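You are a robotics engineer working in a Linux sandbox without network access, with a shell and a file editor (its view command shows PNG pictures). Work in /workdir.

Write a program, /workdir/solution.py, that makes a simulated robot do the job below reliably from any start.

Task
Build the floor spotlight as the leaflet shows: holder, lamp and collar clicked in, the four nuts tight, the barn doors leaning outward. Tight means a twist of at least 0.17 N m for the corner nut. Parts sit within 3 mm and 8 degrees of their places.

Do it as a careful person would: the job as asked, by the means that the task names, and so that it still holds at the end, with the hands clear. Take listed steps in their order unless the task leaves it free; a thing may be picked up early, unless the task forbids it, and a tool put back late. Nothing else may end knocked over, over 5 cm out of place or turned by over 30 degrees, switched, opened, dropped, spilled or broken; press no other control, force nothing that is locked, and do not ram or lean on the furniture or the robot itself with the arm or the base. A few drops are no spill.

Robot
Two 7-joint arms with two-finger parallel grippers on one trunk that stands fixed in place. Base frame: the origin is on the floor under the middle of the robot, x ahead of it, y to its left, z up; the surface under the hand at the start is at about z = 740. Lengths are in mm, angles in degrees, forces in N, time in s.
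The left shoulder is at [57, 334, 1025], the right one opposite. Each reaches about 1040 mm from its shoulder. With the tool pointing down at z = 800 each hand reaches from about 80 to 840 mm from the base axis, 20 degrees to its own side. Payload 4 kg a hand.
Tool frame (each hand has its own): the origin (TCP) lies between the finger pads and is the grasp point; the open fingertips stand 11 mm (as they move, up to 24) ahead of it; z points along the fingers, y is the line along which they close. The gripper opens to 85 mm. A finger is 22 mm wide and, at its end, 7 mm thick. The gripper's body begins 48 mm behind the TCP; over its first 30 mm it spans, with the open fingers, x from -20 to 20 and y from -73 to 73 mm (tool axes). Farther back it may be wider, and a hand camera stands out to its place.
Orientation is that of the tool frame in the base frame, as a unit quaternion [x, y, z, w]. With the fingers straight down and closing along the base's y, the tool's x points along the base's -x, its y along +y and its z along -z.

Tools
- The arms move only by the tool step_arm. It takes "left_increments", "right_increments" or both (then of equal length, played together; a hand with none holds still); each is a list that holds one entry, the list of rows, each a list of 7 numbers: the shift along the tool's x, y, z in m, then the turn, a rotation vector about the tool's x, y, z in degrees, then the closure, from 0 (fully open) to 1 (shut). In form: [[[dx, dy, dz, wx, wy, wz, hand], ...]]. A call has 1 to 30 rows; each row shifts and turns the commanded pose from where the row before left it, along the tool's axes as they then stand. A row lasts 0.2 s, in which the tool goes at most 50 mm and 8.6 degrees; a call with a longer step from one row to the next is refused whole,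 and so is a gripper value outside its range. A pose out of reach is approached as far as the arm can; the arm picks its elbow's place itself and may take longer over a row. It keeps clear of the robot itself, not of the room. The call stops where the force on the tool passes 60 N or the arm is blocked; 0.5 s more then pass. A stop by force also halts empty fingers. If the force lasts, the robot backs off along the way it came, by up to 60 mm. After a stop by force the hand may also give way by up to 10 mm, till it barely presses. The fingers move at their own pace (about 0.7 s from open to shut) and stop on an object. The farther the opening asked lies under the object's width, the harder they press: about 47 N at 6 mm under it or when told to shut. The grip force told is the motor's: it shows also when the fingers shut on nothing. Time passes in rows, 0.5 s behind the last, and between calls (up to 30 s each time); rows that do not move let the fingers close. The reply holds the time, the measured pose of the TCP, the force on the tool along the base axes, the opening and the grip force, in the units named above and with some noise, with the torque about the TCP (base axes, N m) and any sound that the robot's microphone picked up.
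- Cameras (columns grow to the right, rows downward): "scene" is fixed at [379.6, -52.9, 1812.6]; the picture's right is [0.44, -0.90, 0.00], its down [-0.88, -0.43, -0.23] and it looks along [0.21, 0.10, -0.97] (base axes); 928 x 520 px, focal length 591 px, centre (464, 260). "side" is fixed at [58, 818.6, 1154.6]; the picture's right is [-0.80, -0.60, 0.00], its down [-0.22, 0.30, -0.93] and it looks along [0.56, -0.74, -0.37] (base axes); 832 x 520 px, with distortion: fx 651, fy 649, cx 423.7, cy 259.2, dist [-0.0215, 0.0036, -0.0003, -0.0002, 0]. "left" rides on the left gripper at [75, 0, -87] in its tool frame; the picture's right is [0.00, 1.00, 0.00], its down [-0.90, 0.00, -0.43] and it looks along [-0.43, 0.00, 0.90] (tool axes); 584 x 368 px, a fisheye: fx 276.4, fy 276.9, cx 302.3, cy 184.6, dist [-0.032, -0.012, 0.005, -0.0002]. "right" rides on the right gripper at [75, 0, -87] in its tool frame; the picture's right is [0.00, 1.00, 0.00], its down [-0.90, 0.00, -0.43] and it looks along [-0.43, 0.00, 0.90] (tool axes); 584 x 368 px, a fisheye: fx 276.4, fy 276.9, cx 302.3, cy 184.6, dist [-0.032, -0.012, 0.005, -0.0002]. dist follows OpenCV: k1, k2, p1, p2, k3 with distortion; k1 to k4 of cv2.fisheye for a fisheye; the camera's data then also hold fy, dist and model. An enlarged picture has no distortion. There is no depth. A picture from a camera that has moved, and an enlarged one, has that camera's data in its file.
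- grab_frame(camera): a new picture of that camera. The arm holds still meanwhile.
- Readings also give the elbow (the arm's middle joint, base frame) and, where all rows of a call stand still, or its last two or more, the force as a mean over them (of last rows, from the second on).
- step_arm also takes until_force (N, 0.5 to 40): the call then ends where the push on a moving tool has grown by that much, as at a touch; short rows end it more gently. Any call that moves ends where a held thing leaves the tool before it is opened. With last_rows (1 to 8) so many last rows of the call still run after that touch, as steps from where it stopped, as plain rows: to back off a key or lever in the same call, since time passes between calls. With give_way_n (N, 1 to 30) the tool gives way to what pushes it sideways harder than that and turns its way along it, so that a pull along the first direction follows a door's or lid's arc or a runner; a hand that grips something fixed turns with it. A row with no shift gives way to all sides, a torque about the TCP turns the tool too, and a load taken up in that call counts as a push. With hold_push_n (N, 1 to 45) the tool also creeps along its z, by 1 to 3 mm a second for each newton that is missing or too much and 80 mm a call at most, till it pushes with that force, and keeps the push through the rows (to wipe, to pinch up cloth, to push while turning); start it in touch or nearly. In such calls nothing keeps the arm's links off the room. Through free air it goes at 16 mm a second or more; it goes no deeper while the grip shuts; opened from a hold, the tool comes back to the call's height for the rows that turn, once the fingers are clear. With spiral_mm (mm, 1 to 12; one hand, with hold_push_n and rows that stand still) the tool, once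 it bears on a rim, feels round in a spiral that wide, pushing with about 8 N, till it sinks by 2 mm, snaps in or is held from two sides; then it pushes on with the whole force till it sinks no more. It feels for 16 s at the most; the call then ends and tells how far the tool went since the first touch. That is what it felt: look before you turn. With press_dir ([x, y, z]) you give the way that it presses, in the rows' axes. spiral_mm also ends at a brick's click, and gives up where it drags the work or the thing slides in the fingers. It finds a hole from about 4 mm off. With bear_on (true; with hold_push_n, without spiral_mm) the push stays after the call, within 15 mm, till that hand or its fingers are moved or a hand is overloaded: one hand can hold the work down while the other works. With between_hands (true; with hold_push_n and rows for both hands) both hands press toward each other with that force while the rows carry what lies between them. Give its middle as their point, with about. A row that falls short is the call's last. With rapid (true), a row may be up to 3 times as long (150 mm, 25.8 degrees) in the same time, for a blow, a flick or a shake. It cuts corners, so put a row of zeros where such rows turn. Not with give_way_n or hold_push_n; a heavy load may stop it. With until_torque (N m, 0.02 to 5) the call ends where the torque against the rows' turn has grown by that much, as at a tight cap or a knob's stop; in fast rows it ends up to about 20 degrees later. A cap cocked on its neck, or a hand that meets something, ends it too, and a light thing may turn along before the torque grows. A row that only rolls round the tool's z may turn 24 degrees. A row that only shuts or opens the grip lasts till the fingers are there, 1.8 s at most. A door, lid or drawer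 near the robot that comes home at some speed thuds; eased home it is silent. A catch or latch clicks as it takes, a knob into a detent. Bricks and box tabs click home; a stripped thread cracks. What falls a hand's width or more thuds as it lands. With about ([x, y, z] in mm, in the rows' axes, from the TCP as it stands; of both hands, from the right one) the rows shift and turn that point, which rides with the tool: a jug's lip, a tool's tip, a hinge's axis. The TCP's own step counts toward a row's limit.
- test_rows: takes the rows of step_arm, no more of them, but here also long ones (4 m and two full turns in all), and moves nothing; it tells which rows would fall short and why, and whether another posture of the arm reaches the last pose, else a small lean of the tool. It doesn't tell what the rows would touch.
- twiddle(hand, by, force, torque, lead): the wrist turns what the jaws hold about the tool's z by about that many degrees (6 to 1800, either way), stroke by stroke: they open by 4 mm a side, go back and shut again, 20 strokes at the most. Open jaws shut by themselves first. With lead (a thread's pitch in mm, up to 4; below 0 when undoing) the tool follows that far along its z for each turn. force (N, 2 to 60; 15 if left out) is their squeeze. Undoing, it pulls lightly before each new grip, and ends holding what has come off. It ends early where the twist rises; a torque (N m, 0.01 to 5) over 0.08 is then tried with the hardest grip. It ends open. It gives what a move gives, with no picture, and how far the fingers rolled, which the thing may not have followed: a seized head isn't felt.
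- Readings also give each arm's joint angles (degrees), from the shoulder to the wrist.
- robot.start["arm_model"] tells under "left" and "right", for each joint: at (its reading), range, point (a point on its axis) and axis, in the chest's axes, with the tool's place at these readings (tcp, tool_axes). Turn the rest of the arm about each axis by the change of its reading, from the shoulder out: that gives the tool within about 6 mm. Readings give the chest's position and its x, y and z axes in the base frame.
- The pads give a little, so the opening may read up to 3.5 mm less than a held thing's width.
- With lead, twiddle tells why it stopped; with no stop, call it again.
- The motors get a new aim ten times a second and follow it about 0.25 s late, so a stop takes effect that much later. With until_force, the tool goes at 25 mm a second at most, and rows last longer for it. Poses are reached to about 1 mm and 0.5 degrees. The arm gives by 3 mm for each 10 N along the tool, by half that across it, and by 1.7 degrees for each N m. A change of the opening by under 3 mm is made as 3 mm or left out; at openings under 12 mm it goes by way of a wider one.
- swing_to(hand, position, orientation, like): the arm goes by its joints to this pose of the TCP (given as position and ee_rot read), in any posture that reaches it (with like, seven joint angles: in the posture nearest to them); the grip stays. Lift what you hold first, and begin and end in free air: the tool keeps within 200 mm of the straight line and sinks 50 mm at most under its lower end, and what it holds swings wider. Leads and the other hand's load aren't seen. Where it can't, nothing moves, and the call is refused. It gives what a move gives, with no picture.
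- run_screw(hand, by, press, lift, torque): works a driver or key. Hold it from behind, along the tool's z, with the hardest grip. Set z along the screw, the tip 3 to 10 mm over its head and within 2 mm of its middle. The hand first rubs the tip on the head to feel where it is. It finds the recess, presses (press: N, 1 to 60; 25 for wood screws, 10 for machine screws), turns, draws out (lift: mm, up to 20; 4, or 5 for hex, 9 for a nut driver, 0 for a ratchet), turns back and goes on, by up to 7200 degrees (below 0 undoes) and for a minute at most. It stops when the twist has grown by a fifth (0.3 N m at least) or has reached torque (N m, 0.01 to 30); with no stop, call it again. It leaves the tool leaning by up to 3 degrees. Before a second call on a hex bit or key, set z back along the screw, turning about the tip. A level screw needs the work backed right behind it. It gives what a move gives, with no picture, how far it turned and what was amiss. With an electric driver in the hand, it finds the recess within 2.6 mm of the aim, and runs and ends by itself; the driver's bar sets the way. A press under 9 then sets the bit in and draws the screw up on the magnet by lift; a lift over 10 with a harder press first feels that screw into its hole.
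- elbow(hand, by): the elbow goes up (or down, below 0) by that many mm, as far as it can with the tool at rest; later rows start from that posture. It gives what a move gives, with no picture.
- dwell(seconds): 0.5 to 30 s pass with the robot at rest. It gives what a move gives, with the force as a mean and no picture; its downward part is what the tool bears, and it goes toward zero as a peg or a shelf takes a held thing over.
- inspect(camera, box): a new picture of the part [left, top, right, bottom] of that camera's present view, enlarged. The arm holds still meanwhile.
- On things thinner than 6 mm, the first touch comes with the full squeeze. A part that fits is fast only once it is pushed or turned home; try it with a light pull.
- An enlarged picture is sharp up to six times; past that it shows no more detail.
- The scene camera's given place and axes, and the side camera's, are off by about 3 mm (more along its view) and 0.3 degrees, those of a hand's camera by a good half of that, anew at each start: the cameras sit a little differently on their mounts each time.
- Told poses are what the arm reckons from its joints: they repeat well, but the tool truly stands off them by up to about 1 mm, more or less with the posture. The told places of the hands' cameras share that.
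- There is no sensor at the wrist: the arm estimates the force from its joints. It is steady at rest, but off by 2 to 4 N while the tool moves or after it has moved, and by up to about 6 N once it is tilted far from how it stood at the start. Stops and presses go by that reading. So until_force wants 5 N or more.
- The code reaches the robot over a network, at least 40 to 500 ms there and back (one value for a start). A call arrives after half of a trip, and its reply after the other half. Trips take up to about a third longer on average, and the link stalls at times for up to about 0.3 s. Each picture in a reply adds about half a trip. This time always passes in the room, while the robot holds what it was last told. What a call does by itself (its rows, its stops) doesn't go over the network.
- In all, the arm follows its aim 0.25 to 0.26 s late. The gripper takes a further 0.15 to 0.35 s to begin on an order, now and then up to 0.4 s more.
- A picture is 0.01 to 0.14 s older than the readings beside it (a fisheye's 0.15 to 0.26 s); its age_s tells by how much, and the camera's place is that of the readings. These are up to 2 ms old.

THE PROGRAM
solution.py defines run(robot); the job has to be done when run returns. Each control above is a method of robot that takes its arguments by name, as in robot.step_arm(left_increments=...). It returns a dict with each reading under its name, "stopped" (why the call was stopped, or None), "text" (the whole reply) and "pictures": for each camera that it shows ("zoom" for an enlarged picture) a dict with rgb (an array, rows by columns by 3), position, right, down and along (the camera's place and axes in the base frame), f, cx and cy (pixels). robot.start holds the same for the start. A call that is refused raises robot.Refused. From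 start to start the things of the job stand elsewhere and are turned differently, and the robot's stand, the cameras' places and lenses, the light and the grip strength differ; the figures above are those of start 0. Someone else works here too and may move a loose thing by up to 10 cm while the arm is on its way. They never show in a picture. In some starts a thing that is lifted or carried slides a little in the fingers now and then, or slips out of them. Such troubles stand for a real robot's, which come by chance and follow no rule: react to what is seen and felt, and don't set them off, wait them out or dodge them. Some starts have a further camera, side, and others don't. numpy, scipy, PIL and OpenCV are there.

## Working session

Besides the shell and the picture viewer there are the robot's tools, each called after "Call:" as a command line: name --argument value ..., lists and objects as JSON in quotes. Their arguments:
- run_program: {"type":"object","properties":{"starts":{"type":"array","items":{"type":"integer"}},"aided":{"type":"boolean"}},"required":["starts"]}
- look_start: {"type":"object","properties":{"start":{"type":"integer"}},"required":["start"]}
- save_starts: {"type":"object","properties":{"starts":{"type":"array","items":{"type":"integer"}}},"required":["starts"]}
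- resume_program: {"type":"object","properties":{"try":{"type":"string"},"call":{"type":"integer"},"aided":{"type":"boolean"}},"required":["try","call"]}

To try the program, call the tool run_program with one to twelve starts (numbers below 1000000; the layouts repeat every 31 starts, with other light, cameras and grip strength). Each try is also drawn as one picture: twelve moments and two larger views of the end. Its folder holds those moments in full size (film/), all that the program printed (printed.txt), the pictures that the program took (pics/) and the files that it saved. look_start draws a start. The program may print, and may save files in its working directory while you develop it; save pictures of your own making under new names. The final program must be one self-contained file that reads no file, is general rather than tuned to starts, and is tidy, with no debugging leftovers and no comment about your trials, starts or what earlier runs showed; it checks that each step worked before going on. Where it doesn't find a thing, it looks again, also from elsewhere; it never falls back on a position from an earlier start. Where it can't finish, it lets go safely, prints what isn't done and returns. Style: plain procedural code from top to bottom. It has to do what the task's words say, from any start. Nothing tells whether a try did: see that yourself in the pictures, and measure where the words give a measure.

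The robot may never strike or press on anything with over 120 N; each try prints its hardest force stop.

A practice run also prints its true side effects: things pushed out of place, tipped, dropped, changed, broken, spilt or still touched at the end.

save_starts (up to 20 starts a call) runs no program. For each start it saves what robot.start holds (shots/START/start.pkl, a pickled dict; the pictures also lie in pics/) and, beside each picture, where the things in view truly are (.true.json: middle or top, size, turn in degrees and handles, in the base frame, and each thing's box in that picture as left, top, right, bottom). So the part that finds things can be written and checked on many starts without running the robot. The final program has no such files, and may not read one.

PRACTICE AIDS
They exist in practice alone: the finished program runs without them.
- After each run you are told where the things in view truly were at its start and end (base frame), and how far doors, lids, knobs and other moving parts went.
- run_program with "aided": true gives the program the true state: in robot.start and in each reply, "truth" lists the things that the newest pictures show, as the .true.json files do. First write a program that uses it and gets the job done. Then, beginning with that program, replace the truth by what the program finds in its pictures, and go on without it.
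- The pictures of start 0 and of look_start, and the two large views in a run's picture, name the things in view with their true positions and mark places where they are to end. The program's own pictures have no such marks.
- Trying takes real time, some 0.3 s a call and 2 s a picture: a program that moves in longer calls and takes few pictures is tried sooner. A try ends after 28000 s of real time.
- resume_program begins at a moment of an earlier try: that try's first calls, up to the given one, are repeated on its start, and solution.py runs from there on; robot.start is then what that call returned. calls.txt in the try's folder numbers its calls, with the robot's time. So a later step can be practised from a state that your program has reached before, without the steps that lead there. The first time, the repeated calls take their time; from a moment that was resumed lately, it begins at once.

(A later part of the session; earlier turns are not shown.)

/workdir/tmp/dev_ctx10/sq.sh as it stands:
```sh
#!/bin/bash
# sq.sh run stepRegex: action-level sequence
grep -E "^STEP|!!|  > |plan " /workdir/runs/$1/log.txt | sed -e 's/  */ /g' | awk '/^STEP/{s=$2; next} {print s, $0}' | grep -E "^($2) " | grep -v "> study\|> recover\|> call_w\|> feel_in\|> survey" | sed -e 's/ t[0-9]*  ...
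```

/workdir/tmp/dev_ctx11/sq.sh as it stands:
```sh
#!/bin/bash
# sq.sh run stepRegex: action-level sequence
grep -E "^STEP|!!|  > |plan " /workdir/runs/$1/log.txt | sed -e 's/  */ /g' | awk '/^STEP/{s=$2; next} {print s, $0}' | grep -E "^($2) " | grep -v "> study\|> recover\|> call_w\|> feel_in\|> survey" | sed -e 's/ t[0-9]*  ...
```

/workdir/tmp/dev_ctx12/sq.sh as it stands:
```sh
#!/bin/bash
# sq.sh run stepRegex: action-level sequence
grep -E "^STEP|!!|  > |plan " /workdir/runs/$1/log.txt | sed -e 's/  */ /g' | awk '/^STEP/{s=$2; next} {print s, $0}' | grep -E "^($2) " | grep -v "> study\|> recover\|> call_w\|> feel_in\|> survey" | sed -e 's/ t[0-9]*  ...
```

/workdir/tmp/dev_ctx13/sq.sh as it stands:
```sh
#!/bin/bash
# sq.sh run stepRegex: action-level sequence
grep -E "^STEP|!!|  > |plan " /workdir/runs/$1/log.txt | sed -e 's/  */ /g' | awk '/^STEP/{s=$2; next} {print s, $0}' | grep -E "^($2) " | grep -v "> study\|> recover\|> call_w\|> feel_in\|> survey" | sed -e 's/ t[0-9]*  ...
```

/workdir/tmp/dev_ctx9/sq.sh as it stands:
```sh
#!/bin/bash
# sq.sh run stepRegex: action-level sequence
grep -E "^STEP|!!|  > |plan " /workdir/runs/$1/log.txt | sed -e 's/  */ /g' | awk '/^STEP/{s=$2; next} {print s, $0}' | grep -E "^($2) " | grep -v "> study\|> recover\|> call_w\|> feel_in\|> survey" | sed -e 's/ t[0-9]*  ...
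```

Call:
run_program --starts '[310,311,312,315,317,318,320,322,323,324,328,329]'

```text
start 310: the program ran to its end; ended at 2709 s after 1503 calls; force stops 0; side effects: none; picture: runs/046_start310/film.png
truly, at the start (base frame, mm): spotlight chassis middle [624.0, 108.0, 806.0], turned -72.0 degrees; reflector middle [622.0, 503.0, 755.0], turned 59.0 degrees; spill ring middle [886.0, 372.0, 750.0], turned 56.0 degrees; louvred panel middle [473.0, 249.0, 786.0], turned -77.0 degrees; plain panel middle [514.0, 259.0, 786.0], turned -77.0 degrees; louvred panel middle [555.0, 268.0, 786.0], turned -77.0 degrees; plain panel middle [596.0, 278.0, 786.0], turned -77.0 degrees; lens mount middle [743.0, -72.0, 755.0], turned -77.0 degrees; stepped lens middle [799.0, 79.0, 749.0], turned 167.0 degrees; amber filter middle [658.0, -283.0, 752.0], turned -155.0 degrees; barn door leaf middle [437.0, 162.0, 744.0], turned -72.0 degrees; barn door leaf middle [733.0, 289.0, 744.0], turned 31.0 degrees; barn door leaf middle [499.0, 63.0, 744.0], turned -175.0 degrees; barn door leaf middle [493.0, 487.0, 744.0], turned 9.0 degrees; lamp holder middle [421.0, 253.0, 752.0], turned -21.0 degrees; lamp capsule middle [747.0, 173.0, 747.0], turned 23.0 degrees
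truly, at the end (base frame, mm): spotlight chassis middle [624.0, 108.0, 806.0], turned -72.0 degrees; reflector middle [624.0, 107.0, 789.0], turned 2.0 degrees; spill ring middle [624.0, 106.0, 808.0], turned 12.0 degrees; louvred panel middle [666.0, 122.0, 814.0], turned -73.0 degrees; plain panel middle [638.0, 64.0, 814.0], turned 18.0 degrees; louvred panel middle [581.0, 93.0, 814.0], turned -73.0 degrees; plain panel middle [611.0, 150.0, 814.0], turned 18.0 degrees; lens mount middle [624.0, 108.0, 861.0], turned -72.0 degrees; stepped lens middle [624.0, 108.0, 870.0], turned 123.0 degrees; amber filter middle [624.0, 108.0, 892.0], turned -72.0 degrees; barn door leaf middle [637.0, 64.0, 901.0], turned -162.0 degrees; barn door leaf middle [580.0, 94.0, 901.0], turned 108.0 degrees; barn door leaf middle [667.0, 121.0, 901.0], turned -72.0 degrees; barn door leaf middle [610.0, 152.0, 901.0], turned 18.0 degrees; lamp holder middle [624.0, 108.0, 786.0], turned -19.0 degrees; lamp capsule middle [624.0, 108.0, 809.0], turned 54.0 degrees
The spotlight is built.
calls 1503 sim 2709 real 3796 cpu 111 steps 20

start 311: the program ran to its end; ended at 3245 s after 1807 calls; force stops 0; side effects: none; picture: runs/046_start311/film.png
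truly, at the start (base frame, mm): spotlight chassis middle [539.0, -51.0, 806.0], turned -112.0 degrees; reflector middle [709.0, 243.0, 755.0], turned 104.0 degrees; spill ring middle [868.0, 90.0, 750.0], turned 41.0 degrees; louvred panel middle [527.0, 113.0, 786.0], turned -103.0 degrees; plain panel middle [568.0, 103.0, 786.0], turned -103.0 degrees; louvred panel middle [609.0, 93.0, 786.0], turned -103.0 degrees; plain panel middle [650.0, 84.0, 786.0], turned -103.0 degrees; lens mount middle [637.0, -296.0, 755.0], turned -104.0 degrees; stepped lens middle [673.0, -421.0, 749.0], turned -148.0 degrees; amber filter middle [512.0, -380.0, 752.0], turned 143.0 degrees; barn door leaf middle [551.0, 340.0, 744.0], turned -140.0 degrees; barn door leaf middle [753.0, 380.0, 744.0], turned 49.0 degrees; barn door leaf middle [842.0, 239.0, 744.0], turned 171.0 degrees; barn door leaf middle [727.0, 44.0, 742.0], turned 27.0 degrees; lamp holder middle [677.0, -64.0, 752.0], turned 13.0 degrees; lamp capsule middle [532.0, 182.0, 747.0], turned -75.0 degrees
truly, at the end (base frame, mm): spotlight chassis middle [539.0, -51.0, 806.0], turned -112.0 degrees; reflector middle [539.0, -51.0, 789.0], turned -54.0 degrees; spill ring middle [539.0, -50.0, 808.0], turned 108.0 degrees; louvred panel middle [581.0, -67.0, 814.0], turned -112.0 degrees; plain panel middle [523.0, -94.0, 814.0], turned -22.0 degrees; louvred panel middle [497.0, -35.0, 814.0], turned -112.0 degrees; plain panel middle [556.0, -10.0, 814.0], turned -22.0 degrees; lens mount middle [539.0, -52.0, 861.0], turned -22.0 degrees; stepped lens middle [539.0, -52.0, 870.0], turned -38.0 degrees; amber filter middle [539.0, -52.0, 892.0], turned -112.0 degrees; barn door leaf middle [581.0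, -70.0, 901.0], turned -113.0 degrees; barn door leaf middle [557.0, -9.0, 901.0], turned -23.0 degrees; barn door leaf middle [521.0, -94.0, 901.0], turned 157.0 degrees; barn door leaf middle [497.0, -35.0, 901.0], turned 67.0 degrees; lamp holder middle [539.0, -51.0, 786.0], turned 91.0 degrees; lamp capsule middle [539.0, -51.0, 809.0], turned -5.0 degrees
collar: the part has slipped out
collar: the collar is not where it was
leaf: the leaf will not go in
The spotlight is built.
calls 1807 sim 3245 real 4602 cpu 138 steps 20

start 312: the program ran to its end; ended at 4161 s after 2539 calls; force stops 0; side effects: sp nut1 on the floor; picture: runs/046_start312/film.png
truly, at the start (base frame, mm): spotlight chassis middle [626.0, 67.0, 806.0], turned 0.0 degrees; reflector middle [739.0, 401.0, 755.0], turned 107.0 degrees; spill ring middle [817.0, 491.0, 750.0], turned -177.0 degrees; louvred panel middle [499.0, 295.0, 786.0], turned -97.0 degrees; plain panel middle [541.0, 290.0, 786.0], turned -97.0 degrees; louvred panel middle [582.0, 284.0, 786.0], turned -97.0 degrees; plain panel middle [624.0, 279.0, 786.0], turned -97.0 degrees; lens mount middle [608.0, -119.0, 755.0], turned -115.0 degrees; stepped lens middle [428.0, 17.0, 749.0], turned -172.0 degrees; amber filter middle [419.0, -217.0, 752.0], turned 166.0 degrees; barn door leaf middle [649.0, 443.0, 747.0], turned 43.0 degrees; barn door leaf middle [536.0, 480.0, 742.0], turned -72.0 degrees; barn door leaf middle [754.0, 246.0, 744.0], turned 57.0 degrees; barn door leaf middle [581.0, 558.0, 744.0], turned 166.0 degrees; lamp holder middle [648.0, 370.0, 752.0], turned 0.0 degrees; lamp capsule middle [683.0, 583.0, 747.0], turned 84.0 degrees
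truly, at the end (base frame, mm): spotlight chassis middle [626.0, 67.0, 806.0], turned 0.0 degrees; reflector middle [627.0, 67.0, 789.0], turned 106.0 degrees; spill ring middle [627.0, 67.0, 808.0], turned 96.0 degrees; louvred panel middle [627.0, 22.0, 814.0], turned -180.0 degrees; plain panel middle [582.0, 66.0, 814.0], turned 90.0 degrees; louvred panel middle [626.0, 111.0, 814.0], turned -180.0 degrees; plain panel middle [671.0, 67.0, 814.0], turned 90.0 degrees; lens mount middle [626.0, 67.0, 861.0], turned -90.0 degrees; stepped lens middle [428.0, 17.0, 749.0], turned -172.0 degrees; amber filter middle [419.0, -217.0, 752.0], turned 166.0 degrees; barn door leaf middle [649.0, 443.0, 747.0], turned 43.0 degrees; barn door leaf middle [536.0, 480.0, 742.0], turned -72.0 degrees; barn door leaf middle [754.0, 246.0, 744.0], turned 57.0 degrees; barn door leaf middle [581.0, 558.0, 744.0], turned 166.0 degrees; lamp holder middle [626.0, 67.0, 786.0], turned -27.0 degrees; lamp capsule middle [626.0, 67.0, 809.0], turned -143.0 degrees
reflector: the reflector is not where it was
nut: the part has slipped out
nut: the nut is not where it was
nut: no nut is to be seen
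nut: no nut is to be seen
nut: no nut is to be seen
nut: no nut is to be seen
Not done: nut, lens, collar, filter, leaf, leaf, leaf, leaf
calls 2539 sim 4161 real 4682 cpu 295 steps 12

start 315: the program ran to its end; ended at 2807 s after 1795 calls; force stops 1, the hardest at 77 N; side effects: none; picture: runs/046_start315/film.png
truly, at the start (base frame, mm): spotlight chassis middle [709.0, 21.0, 806.0], turned -82.0 degrees; reflector middle [777.0, 330.0, 755.0], turned -168.0 degrees; spill ring middle [1016.0, 340.0, 750.0], turned -137.0 degrees; louvred panel middle [584.0, 202.0, 786.0], turned -90.0 degrees; plain panel middle [626.0, 202.0, 786.0], turned -90.0 degrees; louvred panel middle [668.0, 201.0, 786.0], turned -90.0 degrees; plain panel middle [710.0, 201.0, 786.0], turned -90.0 degrees; lens mount middle [785.0, -265.0, 751.0], turned 106.0 degrees; stepped lens middle [677.0, -148.0, 749.0], turned 177.0 degrees; amber filter middle [585.0, -120.0, 752.0], turned 180.0 degrees; barn door leaf middle [599.0, 363.0, 752.0], turned 103.0 degrees; barn door leaf middle [532.0, 235.0, 747.0], turned 97.0 degrees; barn door leaf middle [755.0, 474.0, 744.0], turned 1.0 degrees; barn door leaf middle [708.0, 369.0, 743.0], turned -72.0 degrees; lamp holder middle [884.0, 141.0, 752.0], turned 9.0 degrees; lamp capsule middle [633.0, 438.0, 747.0], turned 155.0 degrees
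truly, at the end (base frame, mm): spotlight chassis middle [706.0, 19.0, 806.0], turned -83.0 degrees; reflector middle [706.0, 19.0, 789.0], turned -147.0 degrees; spill ring middle [707.0, 20.0, 808.0], turned -179.0 degrees; louvred panel middle [662.0, 14.0, 814.0], turned -83.0 degrees; plain panel middle [712.0, -26.0, 814.0], turned 7.0 degrees; louvred panel middle [751.0, 24.0, 814.0], turned -83.0 degrees; plain panel middle [701.0, 63.0, 814.0], turned 7.0 degrees; lens mount middle [705.0, 19.0, 861.0], turned 97.0 degrees; stepped lens middle [706.0, 19.0, 870.0], turned -164.0 degrees; amber filter middle [706.0, 20.0, 892.0], turned -83.0 degrees; barn door leaf middle [660.0, 14.0, 901.0], turned 97.0 degrees; barn door leaf middle [751.0, 25.0, 901.0], turned -83.0 degrees; barn door leaf middle [699.0, 65.0, 901.0], turned 7.0 degrees; barn door leaf middle [711.0, -26.0, 901.0], turned -173.0 degrees; lamp holder middle [706.0, 19.0, 786.0], turned 138.0 degrees; lamp capsule middle [706.0, 19.0, 809.0], turned 17.0 degrees
nut: the arm was stopped on its way
The spotlight is built.
calls 1795 sim 2807 real 4175 cpu 162 steps 20

start 317: the program ran to its end; ended at 2792 s after 1682 calls; force stops 0; side effects: none; picture: runs/046_start317/film.png
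truly, at the start (base frame, mm): spotlight chassis middle [594.0, -31.0, 806.0], turned -173.0 degrees; reflector middle [533.0, 431.0, 755.0], turned -76.0 degrees; spill ring middle [430.0, 174.0, 750.0], turned -152.0 degrees; louvred panel middle [492.0, 146.0, 786.0], turned -78.0 degrees; plain panel middle [533.0, 155.0, 786.0], turned -78.0 degrees; louvred panel middle [575.0, 164.0, 786.0], turned -78.0 degrees; plain panel middle [616.0, 172.0, 786.0], turned -78.0 degrees; lens mount middle [775.0, -180.0, 755.0], turned -78.0 degrees; stepped lens middle [655.0, -193.0, 749.0], turned -20.0 degrees; amber filter middle [543.0, -370.0, 752.0], turned 37.0 degrees; barn door leaf middle [602.0, 300.0, 747.0], turned -77.0 degrees; barn door leaf middle [726.0, 383.0, 744.0], turned -45.0 degrees; barn door leaf middle [612.0, 400.0, 744.0], turned -134.0 degrees; barn door leaf middle [410.0, 366.0, 744.0], turned -69.0 degrees; lamp holder middle [788.0, 103.0, 752.0], turned -125.0 degrees; lamp capsule middle [822.0, -44.0, 747.0], turned 5.0 degrees
truly, at the end (base frame, mm): spotlight chassis middle [594.0, -31.0, 806.0], turned -173.0 degrees; reflector middle [594.0, -31.0, 789.0], turned -54.0 degrees; spill ring middle [593.0, -31.0, 808.0], turned 157.0 degrees; louvred panel middle [599.0, -75.0, 814.0], turned -173.0 degrees; plain panel middle [638.0, -25.0, 814.0], turned -83.0 degrees; louvred panel middle [588.0, 13.0, 814.0], turned 7.0 degrees; plain panel middle [548.0, -36.0, 814.0], turned -83.0 degrees; lens mount middle [593.0, -32.0, 861.0], turned 7.0 degrees; stepped lens middle [594.0, -32.0, 870.0], turned 50.0 degrees; amber filter middle [594.0, -32.0, 892.0], turned -172.0 degrees; barn door leaf middle [548.0, -38.0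, 901.0], turned 97.0 degrees; barn door leaf middle [587.0, 13.0, 901.0], turned 7.0 degrees; barn door leaf middle [639.0, -27.0, 901.0], turned -83.0 degrees; barn door leaf middle [599.0, -78.0, 901.0], turned -173.0 degrees; lamp holder middle [594.0, -31.0, 786.0], turned 167.0 degrees; lamp capsule middle [594.0, -31.0, 809.0], turned -100.0 degrees
lamp: the lamp is not where it was
The spotlight is built.
calls 1682 sim 2792 real 4027 cpu 123 steps 20

start 318: the program ran to its end; ended at 2621 s after 1479 calls; force stops 0; side effects: none; picture: runs/046_start318/film.png
truly, at the start (base frame, mm): spotlight chassis middle [702.0, 119.0, 806.0], turned -161.0 degrees; reflector middle [688.0, 491.0, 755.0], turned -43.0 degrees; spill ring middle [867.0, 322.0, 750.0], turned 66.0 degrees; louvred panel middle [508.0, 253.0, 786.0], turned -86.0 degrees; plain panel middle [549.0, 256.0, 786.0], turned -86.0 degrees; louvred panel middle [591.0, 259.0, 786.0], turned -86.0 degrees; plain panel middle [633.0, 262.0, 786.0], turned -86.0 degrees; lens mount middle [715.0, -129.0, 755.0], turned -170.0 degrees; stepped lens middle [493.0, 65.0, 749.0], turned -14.0 degrees; amber filter middle [548.0, -37.0, 752.0], turned -59.0 degrees; barn door leaf middle [543.0, 439.0, 744.0], turned 13.0 degrees; barn door leaf middle [478.0, 154.0, 744.0], turned -78.0 degrees; barn door leaf middle [584.0, 514.0, 744.0], turned -162.0 degrees; barn door leaf middle [697.0, 376.0, 744.0], turned 123.0 degrees; lamp holder middle [565.0, 138.0, 752.0], turned 130.0 degrees; lamp capsule middle [581.0, 391.0, 753.0], turned 5.0 degrees
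truly, at the end (base frame, mm): spotlight chassis middle [702.0, 118.0, 806.0], turned -161.0 degrees; reflector middle [702.0, 118.0, 789.0], turned -25.0 degrees; spill ring middle [702.0, 118.0, 808.0], turned 83.0 degrees; louvred panel middle [717.0, 75.0, 814.0], turned 19.0 degrees; plain panel middle [659.0, 104.0, 814.0], turned -71.0 degrees; louvred panel middle [687.0, 161.0, 814.0], turned 19.0 degrees; plain panel middle [744.0, 133.0, 814.0], turned -71.0 degrees; lens mount middle [702.0, 118.0, 861.0], turned -161.0 degrees; stepped lens middle [702.0, 118.0, 870.0], turned 33.0 degrees; amber filter middle [702.0, 118.0, 892.0], turned -162.0 degrees; barn door leaf middle [687.0, 161.0, 901.0], turned 19.0 degrees; barn door leaf middle [745.0, 133.0, 901.0], turned -71.0 degrees; barn door leaf middle [716.0, 74.0, 901.0], turned -161.0 degrees; barn door leaf middle [658.0, 104.0, 901.0], turned 109.0 degrees; lamp holder middle [702.0, 118.0, 786.0], turned 89.0 degrees; lamp capsule middle [702.0, 118.0, 809.0], turned -51.0 degrees
The spotlight is built.
calls 1479 sim 2621 real 3791 cpu 114 steps 20

start 320: the program ran to its end; ended at 2347 s after 1571 calls; force stops 0; side effects: none; picture: runs/046_start320/film.png
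truly, at the start (base frame, mm): spotlight chassis middle [611.0, 157.0, 806.0], turned -177.0 degrees; reflector middle [834.0, 411.0, 755.0], turned 22.0 degrees; spill ring middle [422.0, 350.0, 750.0], turned -116.0 degrees; louvred panel middle [489.0, 316.0, 786.0], turned -87.0 degrees; plain panel middle [531.0, 318.0, 786.0], turned -87.0 degrees; louvred panel middle [573.0, 320.0, 786.0], turned -87.0 degrees; plain panel middle [615.0, 323.0, 786.0], turned -87.0 degrees; lens mount middle [745.0, -64.0, 754.0], turned 29.0 degrees; stepped lens middle [794.0, -266.0, 749.0], turned -123.0 degrees; amber filter middle [555.0, -223.0, 752.0], turned 141.0 degrees; barn door leaf middle [666.0, 336.0, 746.0], turned 85.0 degrees; barn door leaf middle [757.0, 583.0, 744.0], turned 1.0 degrees; barn door leaf middle [432.0, 217.0, 744.0], turned -54.0 degrees; barn door leaf middle [549.0, 608.0, 744.0], turned 2.0 degrees; lamp holder middle [738.0, 512.0, 752.0], turned -56.0 degrees; lamp capsule middle [794.0, 267.0, 747.0], turned -172.0 degrees
truly, at the end (base frame, mm): spotlight chassis middle [611.0, 157.0, 806.0], turned -177.0 degrees; reflector middle [611.0, 157.0, 789.0], turned 24.0 degrees; spill ring middle [611.0, 157.0, 808.0], turned -160.0 degrees; louvred panel middle [613.0, 112.0, 814.0], turned 3.0 degrees; plain panel middle [656.0, 159.0, 814.0], turned -87.0 degrees; louvred panel middle [609.0, 201.0, 814.0], turned 3.0 degrees; plain panel middle [565.0, 154.0, 814.0], turned -87.0 degrees; lens mount middle [610.0, 158.0, 861.0], turned 3.0 degrees; stepped lens middle [609.0, 158.0, 870.0], turned -74.0 degrees; amber filter middle [610.0, 158.0, 892.0], turned -176.0 degrees; barn door leaf middle [564.0, 154.0, 901.0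], turned 94.0 degrees; barn door leaf middle [607.0, 203.0, 901.0], turned 4.0 degrees; barn door leaf middle [656.0, 161.0, 901.0], turned -86.0 degrees; barn door leaf middle [613.0, 112.0, 901.0], turned -176.0 degrees; lamp holder middle [611.0, 157.0, 786.0], turned 156.0 degrees; lamp capsule middle [611.0, 157.0, 809.0], turned -124.0 degrees
leaf: the part has slipped out
leaf: the leaf is not where it was
The spotlight is built.
calls 1571 sim 2347 real 3346 cpu 127 steps 20

start 322: the program ran to its end; ended at 2797 s after 1751 calls; force stops 0; side effects: none; picture: runs/046_start322/film.png
truly, at the start (base frame, mm): spotlight chassis middle [620.0, 108.0, 806.0], turned -17.0 degrees; reflector middle [400.0, 558.0, 755.0], turned -122.0 degrees; spill ring middle [505.0, 544.0, 750.0], turned 128.0 degrees; louvred panel middle [421.0, 280.0, 786.0], turned -88.0 degrees; plain panel middle [463.0, 281.0, 786.0], turned -88.0 degrees; louvred panel middle [505.0, 283.0, 786.0], turned -88.0 degrees; plain panel middle [547.0, 284.0, 786.0], turned -88.0 degrees; lens mount middle [622.0, -88.0, 755.0], turned -88.0 degrees; stepped lens middle [482.0, -106.0, 749.0], turned -28.0 degrees; amber filter middle [780.0, -266.0, 752.0], turned -17.0 degrees; barn door leaf middle [367.0, 319.0, 746.0], turned 90.0 degrees; barn door leaf middle [393.0, 41.0, 744.0], turned -64.0 degrees; barn door leaf middle [517.0, 449.0, 751.0], turned -84.0 degrees; barn door leaf middle [681.0, 447.0, 744.0], turned 68.0 degrees; lamp holder middle [599.0, 257.0, 752.0], turned -138.0 degrees; lamp capsule middle [469.0, 171.0, 747.0], turned -147.0 degrees
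truly, at the end (base frame, mm): spotlight chassis middle [619.0, 108.0, 806.0], turned -17.0 degrees; reflector middle [620.0, 108.0, 789.0], turned -143.0 degrees; spill ring middle [621.0, 108.0, 808.0], turned 126.0 degrees; louvred panel middle [606.0, 64.0, 814.0], turned -17.0 degrees; plain panel middle [577.0, 120.0, 814.0], turned -107.0 degrees; louvred panel middle [631.0, 151.0, 814.0], turned -17.0 degrees; plain panel middle [663.0, 95.0, 814.0], turned -107.0 degrees; lens mount middle [620.0, 108.0, 861.0], turned -17.0 degrees; stepped lens middle [620.0, 108.0, 870.0], turned 120.0 degrees; amber filter middle [620.0, 108.0, 892.0], turned -16.0 degrees; barn door leaf middle [606.0, 64.0, 901.0], turned 164.0 degrees; barn door leaf middle [633.0, 152.0, 901.0], turned -16.0 degrees; barn door leaf middle [664.0, 94.0, 901.0], turned -106.0 degrees; barn door leaf middle [576.0, 121.0, 901.0], turned 74.0 degrees; lamp holder middle [619.0, 108.0, 786.0], turned 100.0 degrees; lamp capsule middle [619.0, 108.0, 809.0], turned 128.0 degrees
mount: the part has slipped out
mount: the mount is not where it was
nut: the part has slipped out
nut: the nut is not where it was
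leaf: the part has slipped out
leaf: the leaf is not where it was
leaf: the part has slipped out
leaf: the leaf is not where it was
The spotlight is built.
calls 1751 sim 2796 real 3972 cpu 192 steps 20

start 323: the program ran to its end; ended at 2526 s after 1781 calls; force stops 0; side effects: none; picture: runs/046_start323/film.png
truly, at the start (base frame, mm): spotlight chassis middle [591.0, 249.0, 806.0], turned 91.0 degrees; reflector middle [613.0, 532.0, 755.0], turned -83.0 degrees; spill ring middle [764.0, 445.0, 750.0], turned -85.0 degrees; louvred panel middle [478.0, 411.0, 786.0], turned -77.0 degrees; plain panel middle [519.0, 420.0, 786.0], turned -77.0 degrees; louvred panel middle [560.0, 429.0, 786.0], turned -77.0 degrees; plain panel middle [601.0, 438.0, 786.0], turned -77.0 degrees; lens mount middle [813.0, 197.0, 747.0], turned 13.0 degrees; stepped lens middle [539.0, 74.0, 749.0], turned 159.0 degrees; amber filter middle [728.0, -21.0, 752.0], turned -39.0 degrees; barn door leaf middle [452.0, 706.0, 744.0], turned 50.0 degrees; barn door leaf middle [404.0, 441.0, 744.0], turned 101.0 degrees; barn door leaf middle [734.0, 628.0, 744.0], turned -94.0 degrees; barn door leaf middle [610.0, 711.0, 744.0], turned 117.0 degrees; lamp holder middle [383.0, 572.0, 752.0], turned 120.0 degrees; lamp capsule middle [464.0, 618.0, 747.0], turned 142.0 degrees
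truly, at the end (base frame, mm): spotlight chassis middle [591.0, 249.0, 806.0], turned 91.0 degrees; reflector middle [592.0, 249.0, 789.0], turned 143.0 degrees; spill ring middle [592.0, 248.0, 808.0], turned -163.0 degrees; louvred panel middle [545.0, 249.0, 814.0], turned -89.0 degrees; plain panel middle [591.0, 293.0, 814.0], turned 1.0 degrees; louvred panel middle [636.0, 250.0, 814.0], turned -89.0 degrees; plain panel middle [592.0, 203.0, 814.0], turned 1.0 degrees; lens mount middle [592.0, 248.0, 861.0], turned 1.0 degrees; stepped lens middle [592.0, 248.0, 870.0], turned -108.0 degrees; amber filter middle [592.0, 248.0, 892.0], turned 91.0 degrees; barn door leaf middle [546.0, 247.0, 901.0], turned 91.0 degrees; barn door leaf middle [638.0, 249.0, 901.0], turned -89.0 degrees; barn door leaf middle [591.0, 294.0, 901.0], turned 1.0 degrees; barn door leaf middle [593.0, 202.0, 901.0], turned -179.0 degrees; lamp holder middle [591.0, 249.0, 786.0], turned 76.0 degrees; lamp capsule middle [591.0, 249.0, 809.0], turned -143.0 degrees
collar: the part has slipped out
collar: the collar is not where it was
collar: the part has slipped out
collar: the collar is not where it was
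The spotlight is built.
calls 1781 sim 2526 real 3677 cpu 140 steps 20

start 324: the program ran to its end; ended at 1436 s after 1007 calls; force stops 0; side effects: none; picture: runs/046_start324/film.png
truly, at the start (base frame, mm): spotlight chassis middle [618.0, 6.0, 806.0], turned 14.0 degrees; reflector middle [707.0, 145.0, 755.0], turned -9.0 degrees; spill ring middle [647.0, 499.0, 750.0], turned -170.0 degrees; louvred panel middle [493.0, 214.0, 786.0], turned -86.0 degrees; plain panel middle [535.0, 217.0, 786.0], turned -86.0 degrees; louvred panel middle [577.0, 220.0, 786.0], turned -86.0 degrees; plain panel middle [619.0, 223.0, 786.0], turned -86.0 degrees; lens mount middle [709.0, -146.0, 755.0], turned -86.0 degrees; stepped lens middle [610.0, -392.0, 749.0], turned 94.0 degrees; amber filter middle [536.0, -310.0, 752.0], turned 45.0 degrees; barn door leaf middle [679.0, 351.0, 744.0], turned 68.0 degrees; barn door leaf middle [408.0, 341.0, 748.0], turned -140.0 degrees; barn door leaf middle [777.0, 419.0, 744.0], turned -70.0 degrees; barn door leaf middle [427.0, 233.0, 744.0], turned -5.0 degrees; lamp holder middle [461.0, -64.0, 752.0], turned -67.0 degrees; lamp capsule middle [746.0, 43.0, 747.0], turned -162.0 degrees
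truly, at the end (base frame, mm): spotlight chassis middle [618.0, 6.0, 806.0], turned 14.0 degrees; reflector middle [618.0, 6.0, 789.0], turned -10.0 degrees; spill ring middle [647.0, 499.0, 750.0], turned -170.0 degrees; louvred panel middle [493.0, 214.0, 786.0], turned -86.0 degrees; plain panel middle [535.0, 217.0, 786.0], turned -86.0 degrees; louvred panel middle [577.0, 220.0, 786.0], turned -86.0 degrees; plain panel middle [619.0, 223.0, 786.0], turned -86.0 degrees; lens mount middle [709.0, -146.0, 755.0], turned -86.0 degrees; stepped lens middle [610.0, -392.0, 749.0], turned 94.0 degrees; amber filter middle [536.0, -310.0, 752.0], turned 45.0 degrees; barn door leaf middle [679.0, 351.0, 744.0], turned 68.0 degrees; barn door leaf middle [408.0, 341.0, 748.0], turned -140.0 degrees; barn door leaf middle [777.0, 419.0, 744.0], turned -70.0 degrees; barn door leaf middle [427.0, 233.0, 744.0], turned -5.0 degrees; lamp holder middle [618.0, 6.0, 786.0], turned -127.0 degrees; lamp capsule middle [500.0, 499.0, 747.0], turned -1.0 degrees
holder: the holder is not where it was
Not done: lamp, ring, louvred panel, louvred panel, plain panel, plain panel, mount, nut, nut, nut, nut, lens, collar, filter, leaf, leaf, leaf, leaf
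calls 1007 sim 1436 real 1604 cpu 314 steps 2

start 328: the program ran to its end; ended at 2433 s after 1544 calls; force stops 0; side effects: none; picture: runs/046_start328/film.png
truly, at the start (base frame, mm): spotlight chassis middle [645.0, -25.0, 806.0], turned -102.0 degrees; reflector middle [788.0, 243.0, 755.0], turned 8.0 degrees; spill ring middle [966.0, 157.0, 750.0], turned -122.0 degrees; louvred panel middle [553.0, 159.0, 786.0], turned -95.0 degrees; plain panel middle [595.0, 155.0, 786.0], turned -95.0 degrees; louvred panel middle [636.0, 152.0, 786.0], turned -95.0 degrees; plain panel middle [678.0, 148.0, 786.0], turned -95.0 degrees; lens mount middle [731.0, -211.0, 755.0], turned 87.0 degrees; stepped lens middle [491.0, -56.0, 749.0], turned 86.0 degrees; amber filter middle [462.0, -389.0, 752.0], turned 171.0 degrees; barn door leaf middle [492.0, 126.0, 744.0], turned -172.0 degrees; barn door leaf middle [739.0, 409.0, 744.0], turned 66.0 degrees; barn door leaf middle [533.0, 373.0, 744.0], turned -35.0 degrees; barn door leaf middle [813.0, -10.0, 744.0], turned -77.0 degrees; lamp holder middle [896.0, 284.0, 752.0], turned 86.0 degrees; lamp capsule middle [462.0, 55.0, 747.0], turned 179.0 degrees
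truly, at the end (base frame, mm): spotlight chassis middle [645.0, -25.0, 806.0], turned -102.0 degrees; reflector middle [646.0, -25.0, 789.0], turned -34.0 degrees; spill ring middle [646.0, -24.0, 808.0], turned -131.0 degrees; louvred panel middle [689.0, -34.0, 814.0], turned -103.0 degrees; plain panel middle [635.0, -68.0, 814.0], turned 168.0 degrees; louvred panel middle [601.0, -15.0, 814.0], turned -102.0 degrees; plain panel middle [655.0, 19.0, 814.0], turned -13.0 degrees; lens mount middle [646.0, -25.0, 861.0], turned 78.0 degrees; stepped lens middle [646.0, -25.0, 870.0], turned 178.0 degrees; amber filter middle [646.0, -25.0, 892.0], turned -102.0 degrees; barn door leaf middle [601.0, -15.0, 901.0], turned 78.0 degrees; barn door leaf middle [655.0, 20.0, 901.0], turned -12.0 degrees; barn door leaf middle [691.0, -34.0, 901.0], turned -102.0 degrees; barn door leaf middle [636.0, -70.0, 901.0], turned 168.0 degrees; lamp holder middle [645.0, -25.0, 786.0], turned 163.0 degrees; lamp capsule middle [645.0, -25.0, 809.0], turned -139.0 degrees
The spotlight is built.
calls 1544 sim 2433 real 3473 cpu 110 steps 20

start 329: the program ran to its end; ended at 2956 s after 1882 calls; force stops 0; side effects: none; picture: runs/046_start329/film.png
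truly, at the start (base frame, mm): spotlight chassis middle [685.0, -76.0, 806.0], turned -91.0 degrees; reflector middle [737.0, 227.0, 755.0], turned -65.0 degrees; spill ring middle [628.0, 299.0, 750.0], turned 6.0 degrees; louvred panel middle [579.0, 117.0, 786.0], turned -91.0 degrees; plain panel middle [621.0, 116.0, 786.0], turned -91.0 degrees; louvred panel middle [663.0, 116.0, 786.0], turned -91.0 degrees; plain panel middle [705.0, 115.0, 786.0], turned -91.0 degrees; lens mount middle [701.0, -273.0, 754.0], turned 105.0 degrees; stepped lens middle [537.0, -191.0, 749.0], turned -112.0 degrees; amber filter middle [548.0, -455.0, 752.0], turned -118.0 degrees; barn door leaf middle [829.0, 201.0, 744.0], turned -124.0 degrees; barn door leaf middle [555.0, 7.0, 744.0], turned -20.0 degrees; barn door leaf middle [752.0, 317.0, 744.0], turned 28.0 degrees; barn door leaf middle [517.0, 162.0, 746.0], turned 121.0 degrees; lamp holder middle [813.0, -8.0, 752.0], turned 16.0 degrees; lamp capsule middle [940.0, 175.0, 747.0], turned -39.0 degrees
truly, at the end (base frame, mm): spotlight chassis middle [685.0, -76.0, 806.0], turned -91.0 degrees; reflector middle [686.0, -76.0, 789.0], turned -107.0 degrees; spill ring middle [686.0, -77.0, 808.0], turned -71.0 degrees; louvred panel middle [730.0, -76.0, 814.0], turned -91.0 degrees; plain panel middle [686.0, -30.0, 814.0], turned 179.0 degrees; louvred panel middle [640.0, -76.0, 814.0], turned -90.0 degrees; plain panel middle [685.0, -121.0, 814.0], turned -1.0 degrees; lens mount middle [686.0, -76.0, 861.0], turned -91.0 degrees; stepped lens middle [686.0, -75.0, 870.0], turned -22.0 degrees; amber filter middle [686.0, -75.0, 892.0], turned -90.0 degrees; barn door leaf middle [685.0, -121.0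, 901.0], turned 180.0 degrees; barn door leaf middle [640.0, -76.0, 901.0], turned 90.0 degrees; barn door leaf middle [686.0, -30.0, 901.0], turned 0.0 degrees; barn door leaf middle [732.0, -77.0, 901.0], turned -90.0 degrees; lamp holder middle [685.0, -76.0, 786.0], turned -16.0 degrees; lamp capsule middle [685.0, -76.0, 809.0], turned 10.0 degrees
reflector: the reflector is not where it was
reflector: the reflector has slipped
reflector: the reflector is not where it was
mount: the mount has slipped
mount: the mount is not where it was
mount: the mount has slipped
mount: the mount is not where it was
The spotlight is built.
calls 1882 sim 2956 real 4258 cpu 175 steps 20
```

```bash
cd /workdir; dev/sq.sh 046_start324 2 1500; echo; python3 tmp/a2.py 46 | head -40; grep -v "^     line\|elbow" runs/046_start315/log.txt | grep -m1 -B22 -A12 "stopped on its way" | sed -e 's/  */ /g' -e "s/'//g" | cut -c1-260
```

```text
make_sure #148;plan 9.7 l L8 w43 g12 gc1.5 down:l L7 w43 g25 gc1.5;refine #164;plan 6.7 l L8 w43 g12 gc1.5 down:l L7 w43 g25 gc1.5;pick_up #166;plan 6.4 l L180 w43 g0 gc1.5 down:l L7 w43 g25 gc1.5;set_down #177;make_sure #183;plan 8.5 l L0 w15 g25 gc0.4 down:l L0 w15 g25 gc0.4;refine #199;plan 5.5 l L0 w15 g25 gc0.4 down:l L0 w15 g25 gc0.4;pick_up #201;plan 5.4 l L180 w15 g0 gc0.4 down:l L1 w15 g25 gc0.4;set_down #212;make_sure #217;plan 8.5 l L0 w15 g25 gc0.4 down:l L0 w15 g25 gc0.4;refine #233;plan 5.5 l L0 w15 g25 gc0.4 down:l L0 w15 g25 gc0.4;pick_up #235;plan 5.4 l L180 w15 g0 gc0.4 down:l L1 w15 g25 gc0.4;set_down #246;make_sure #251;plan 8.5 l L0 w15 g25 gc0.4 down:l L0 w15 g25 gc0.4;refine #267;plan 5.5 l L0 w15 g25 gc0.4 down:l L0 w15 g25 gc0.4;pick_up #269;plan 5.4 l L180 w15 g0 gc0.4 down:l L1 w15 g25 gc0.4;set_down #280;make_sure #285;plan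 8.5 l L0 w15 g25 gc0.4 down:l L0 w15 g25 gc0.4;refine #301;plan 5.5 l L0 w15 g25 gc0.4 down:l L0 w15 g25 gc0.4;pick_up #303;plan 5.4 l L180 w15 g0 gc0.4 down:l L0 w15 g25 gc0.4;set_down #314;make_sure #319;plan 8.5 l L0 w15 g25 gc0.4 down:l L0 w15 g25 gc0.4;refine #335;plan 5.5 l L0 w15 g25 gc0.4 down:l L0 w15 g25 gc0.4;pick_up #337;plan 5.4 l L180 w15 g0 gc0.4 down:l L0 w15 g25 gc0.4;set_down #348;make_sure #353;plan 8.5 l L0 w15 g25 gc0.4 down:l L0 w15 g25 gc0.4;refine #370;plan 5.5 l L0 w15 g25 gc0.4 down:l L0 w15 g25 gc0.4;pick_up #372;plan 5.4 l L180 w15 g0 gc0.4 down:l L0 w15 g25 gc0.4;set_down #383;make_sure #388;plan 8.5


holder 12 [(1, 12)]
reflector 12 [(1, 11), (2, 1)]
lamp 11 [(1, 11)]
ring 11 [(1, 11)]
louvred panel 22 [(1, 1), (2, 18), (3, 3)]
     046/311 #465 3  lean:0 chas:0.71 chas:0.76 chas:0.83 chas:0.68 louv:0.69
     046/322 #347 3  lean:0 chas:0.73 chas:0.73 chas:0.81 chas:0.62 louv:0.77
     046/323 #350 3  lean:0 chas:0.65 chas:0.66 chas:0.73 chas:0.68 louv:0.55 louv:0.26
plain panel 22 [(2, 20), (3, 2)]
     046/317 #526 3  lean:0 chas:0.74 chas:0.74 chas:0.81 chas:0.59 plai:0.71
     046/322 #396 3  lean:0 chas:0.72 chas:0.78 chas:0.81 chas:0.63 plai:0.74
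mount 11 [(1, 11)]
nut 43 [(1, 43)]
lens 10 [(1, 10)]
collar 10 [(1, 10)]
filter 10 [(1, 10)]
leaf 41 [(1, 40), (2, 1)]
     046/311 #1759 1 the leaf will not go in lean:25 moun:0.75 coll:0.89 coll:0.86 coll:0.83 leaf:0.86 leaf:0.68
[(30, 0.0, 1), (29, 0.0, 1), (29, 0.0, 1), (17, 0.72, 1), (30, 0.0, 1), (30, 0.0, 1), (29, 0.0, 1), (30, 0.0, 1), (29, 0.0, 1), (28, 0.5, 1), (8, 0.83, 1)]
 locate mount 0.81 at [708.0 22.1 859.8] moved [-0.3 -0.7 0.1] [0.0 -0.0 0.3] o0665_157.jpg 0.1s
 #667 t941 step_arm {until_force: 10} [760.2 -19.2 916.0] F [-0.8 1.7 0.0] w 21.2 
 locate studs 0.00 at [708.0 22.1 862.0] moved [0.0 0.0 0.0] [0.0 -0.0 0.0] o0669_158.jpg 0.0s
 > call_witness #669 t942 real1268
 travel left [544.9 -17.9 999.5] ways 1 lack 0 err [0.0 -0.0 -0.0] [0.0 -0.1 -0.0] q [ 65 31 7 113 98 49 -96] 7s
 locate mount 0.84 at [709.4 22.9 860.8] moved [1.4 0.8 1.0] [-0.0 -0.0 -0.3] o0675_159.jpg 0.1s
 locate studs 0.82 at [708.7 22.6 863.0] moved [-0.8 -0.3 0.0] [0.0 -0.0 0.2] o0677_160.jpg 0.0s
 travel left [617.4 -101.6 927.6] ways 1 lack 0 err [0.2 -0.6 0.2] [-0.1 0.0 0.3] q [ 67 71 10 54 71 82 -79] 3s
 locate studs 0.71 at [708.6 22.3 863.4] moved [-0.1 -0.3 0.4] [0.0 -0.0 -0.0] o0681_161.jpg 0.0s
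 locate studs 0.00 at [708.7 22.6 863.0] moved [0.0 0.0 0.0] [0.0 -0.0 -0.0] o0683_162.jpg 0.0s
 locate nut 0.85 at [761.9 -16.9 896.9] moved [0.6 0.8 -0.9] [-0.1 -0.2 -0.0] o0683_163.jpg 0.1s
 > feel_in #683 t958 real1294
 #685 t961 step_arm {until_force: 8} [759.8 -19.4 903.1] F [-0.3 0.5 0.0] w 21.2 
 #687 t964 step_arm {until_force: 6} [759.9 -19.4 893.6] F [0.7 1.4 2.0] w 21.2 stopped in row 10 (right hand): the force on the tool changed by as much as was asked; the commanded pose now lies on the rows line, as far along as the tool got
 > check_seat #689 t967 real1307
 locate studs 0.59 at [709.0 22.7 863.1] moved [0.4 0.1 0.1] [0.0 -0.0 0.1] o0691_164.jpg 0.0s
 locate studs 0.44 at [707.8 21.6 863.5] moved [-1.2 -1.1 0.3] [-0.0 -0.0 -0.0] o0693_165.jpg 0.0s
 locate nut 0.74 at [763.3 -17.1 874.9] moved [0.2 0.0 -0.3] [-0.2 0.4 -0.1] o0693_166.jpg 0.0s
 locate nut 0.74 at [763.3 -17.1 874.9] moved [0.6 0.3 0.2] [-0.1 0.4 -0.1] o0693_167.jpg 0.0s
STEP 9 nut #693
 > tighten #693 t969 real1311
 #695 t973 step_arm {} [660.1 68.9 939.1] F [-2.8 -7.0 0.6] w 85.3 stops so far: 1, the hardest at 77 N | stopped in row 10 (right hand): the force on the tool passed its limit at 77 N (the readings are from after the stop) (hand on the other arm); the command
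 !! tighten the arm was stopped on its way
 > recover #695 t973 real1315
STEP 9 nut #696
 > regain_assembly #696 t975 real1324
 !! test_rows left hand would fall short: row 3, 4, 5, 6, 7, 8, 9, 10, 11, 12, 13, 14, 15, 16, 17, 18, 19, 20, 21, 22, 24, 25 (row 3: the arm would meet the other arm; short by 41.0 mm and 5.0 degrees; another posture of the arm reaches the last pose)
 !! test_rows left hand would fall short: row 1, 2, 3, 4, 5 (row 1: the arm would meet the other arm; short by 22.0 mm and 0.0 degrees; no clear posture reaches the last pose from here; it does with the tool turned by [19.0, -23.0, -6.0] degrees about the base
 #701 t984 swing_to {hand: left, position: [501.6687328601421, 591.5320511019104, 1071.9384375244297], like: [-10.370952905967123, 29.33010791340552, 0.0, 73.20153660237872, 35.17100292852339, 85.5899212490951, -25.977123366311705], orientation: [0.91731962863
 #702 t988 swing_to {hand: left, position: [196.99999999999997, 705.9999999999999, 1100.0], like: [-69.98019678402747, 11.922995040107336, 0.0, 82.98919447487249, -1.1149054405187174e-16, 85.08781048502019, -0.019803215972551743], orientation: [0.8191520442889
 travel left [197.0 706.0 960.0] ways 17 lack 0 err [-0.3 0.3 -0.3] [0.1 0.2 -0.3] q [-68 18 2 102 0 60 1] 12s
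 travel right [197.0 -706.0 960.0] ways 1 lack 0 err [0.9 -1.2 0.0] [0.3 0.1 0.1] q [-45 19 33 103 -12 62 13] 7s
 locate chassis 0.37 at [699.2 30.4 806.0] moved [-9.8 8.1 -0.1] [0.1 -0.1 -1.6] o0711_168.jpg 0.1s
 locate chassis 0.57 at [699.2 30.5 806.1] moved [5.9 0.3 -0.0] [0.0 -0.1 1.9] o0711_169.jpg 0.1s
 locate chassis 0.27 at [713.9 32.3 806.2] moved [-3.0 2.2 0.1] [-0.0 -0.0 1.7] o0711_170.jpg 0.1s
```

```bash
cd /workdir && grep -v "^     line\|elbow" runs/046_start312/log.txt | grep -m1 -B12 -A4 "slipped out" | sed -e 's/  */ /g' -e "s/'//g" | cut -c1-300; sed -n '/^def straight/,$p' dev/p1_arm.py
```

```text
STEP 11 nut #820
 plan -1.3 first:right lean0 w22 gap25 gc0.6 last:right lean0 w22 gap8 gc0.6 1.4s
 > pick_up #820 t1468 real1980
 travel right [442.7 -329.0 795.2] ways 1 lack 0 err [-0.3 -0.3 -0.5] [-0.0 -0.2 -0.1] q [ 7 33 9 118 -10 30 -80] 2s
 locate nut 0.89 at [442.3 -328.7 747.2] moved [-0.4 0.3 0.2] [-0.0 -0.0 -0.0] o0825_156.jpg 0.0s
 #827 t1479 step_arm {until_force: 8} [442.8 -328.3 764.1] F [-0.4 -0.9 0.2] w 30.0 
 shut right 21.3 F [-0.7 -1.3 1.6]
 locate nut 0.82 at [442.5 -328.7 786.4] moved [-0.0 -0.3 -0.0] [1.0 0.1 0.0] o0831_157.jpg 0.0s
STEP 11 nut #831
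 plan 0.0 last:right lean1 w22 gap6 gc0.6 0.0s
 > put_home #831 t1484 real1995
 #833 t1489 step_arm {} [586.4 -57.7 894.1] F [-0.3 -1.2 0.0] w 0.0 heard: thud | stopped in row 18 (right hand): the held thing left the tool; the commanded pose is now the measured one
 !! put_home the part has slipped out
 > recover #833 t1489 real2001
 #835 t1493 step_arm {} [586.4 -57.7 894.1] F [-0.4 -1.4 0.3] w 0.0 heard: thud, thud
 shut right 0.0 F [-0.4 -1.4 0.3]
 !! recover the nut is not where it was
def straight(start, end, stride=46.0):
    return between(start, end, int(rows_between(start, end, stride)) + 1)


def through(poses, stride):
    return [pose for start, end in zip(poses, poses[1:]) for pose in straight(start, end, stride)]


def rows_for(hand, path):
    steps = [inv(before) @ after for before, after in zip(path, path[1:])]
    return {hand + "_increments": [[np.r_[step[:3, 3] / 1000, turn_vector(step), state["closure"][hand]].tolist() for step in steps]]}


def can_follow(hand, poses):
    """Whether the arm gets through the poses from the posture that it has."""
    return "every row is in reach" in call("test_rows", **rows_for(hand, [state["aim"][hand], *poses[::-1 - len(poses) // 30][::-1]]))["text"]


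def follow(hand, poses, **options):
    """Plays the poses as rows, and keeps the pose that the arm aims at in step with its readings. Returns the last reply."""
    for first in range(0, len(poses), 26):
        path = [state["aim"][hand], *straight(state["aim"][hand], poses[first]), *poses[first + 1:first + 26]]
        reply = call("step_arm", **rows_for(hand, path), **options)
        miss, ended = norm(path[-1][:3, 3] - tool(hand)[:3, 3]), reply["stopped"] or "hold_push_n" in options
        state["aim"][hand] = tool(hand) if ended or miss > 1.8 else between(path[-1], tool(hand), 2)[0]
        if ended or miss > 15:
            break
    return reply


def line(hand, pose, stride=46.0, **options):
    return follow(hand, straight(state["aim"][hand], pose, stride), **options)


def set_grip(hand, width):
    state["closure"][hand] = float(np.clip(1 - width / 85, 0, 1))
    follow(hand, [state["aim"][hand]])
    return float(reading(hand, "grip_width"))


def swing(hand, pose):
    like = np.insert(joints_for(hand, pose), 2, 0) * [-SIDE[hand], 1, 1, 1, SIDE[hand], 1, SIDE[hand]]
    reply = call("swing_to", hand=hand, position=pose[:3, 3].tolist(), like=like.tolist(),
                 orientation=Rotation.from_matrix(pose[:3, :3]).as_quat().tolist())
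    state["aim"][hand] = tool(hand) if reply["stopped"] else pose


def elbow_for(hand, pose):
    return state["shoulder"][hand] + UPPER_ARM * links("ZY", *np.radians(joints_for(hand, pose)[:2]))[:, 2]


def raise_elbow(hand):
    """Brings the elbow back up, where the plans take it to be."""
    if reading(hand, "elbow")[2] < elbow_for(hand, tool(hand))[2] - 12:
        call("elbow", hand=hand, by=200)
        state["aim"][hand] = tool(hand)


def arc(hand, start, end):
    """Poses from start to end along which the joints turn evenly, the wrist unwinding from how it now stands."""
    first, last = joints_for(hand, start), joints_for(hand, end)
    actual = reading(hand, "joint angles")[4:] * (SIDE[hand], 1, SIDE[hand])
    first[3:] = actual + min((wrap(wrist - actual) for wrist in (first[3:], first[3:] * (1, -1, 1) + (180, 0, 180))), key=norm)
    fine = [pose_for(hand, joints) for joints in np.linspace(first, last, 25)]
    lengths = np.cumsum([0] + [rows_between(a, b) for a, b in zip(fine, fine[1:])])
    parts = np.interp(np.linspace(0, lengths[-1], int(lengths[-1]) + 2), lengths, np.linspace(0, 1, 25))
    return [pose_for(hand, first + (last - first) * part) for part in parts[1:-1]] + [end]
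```

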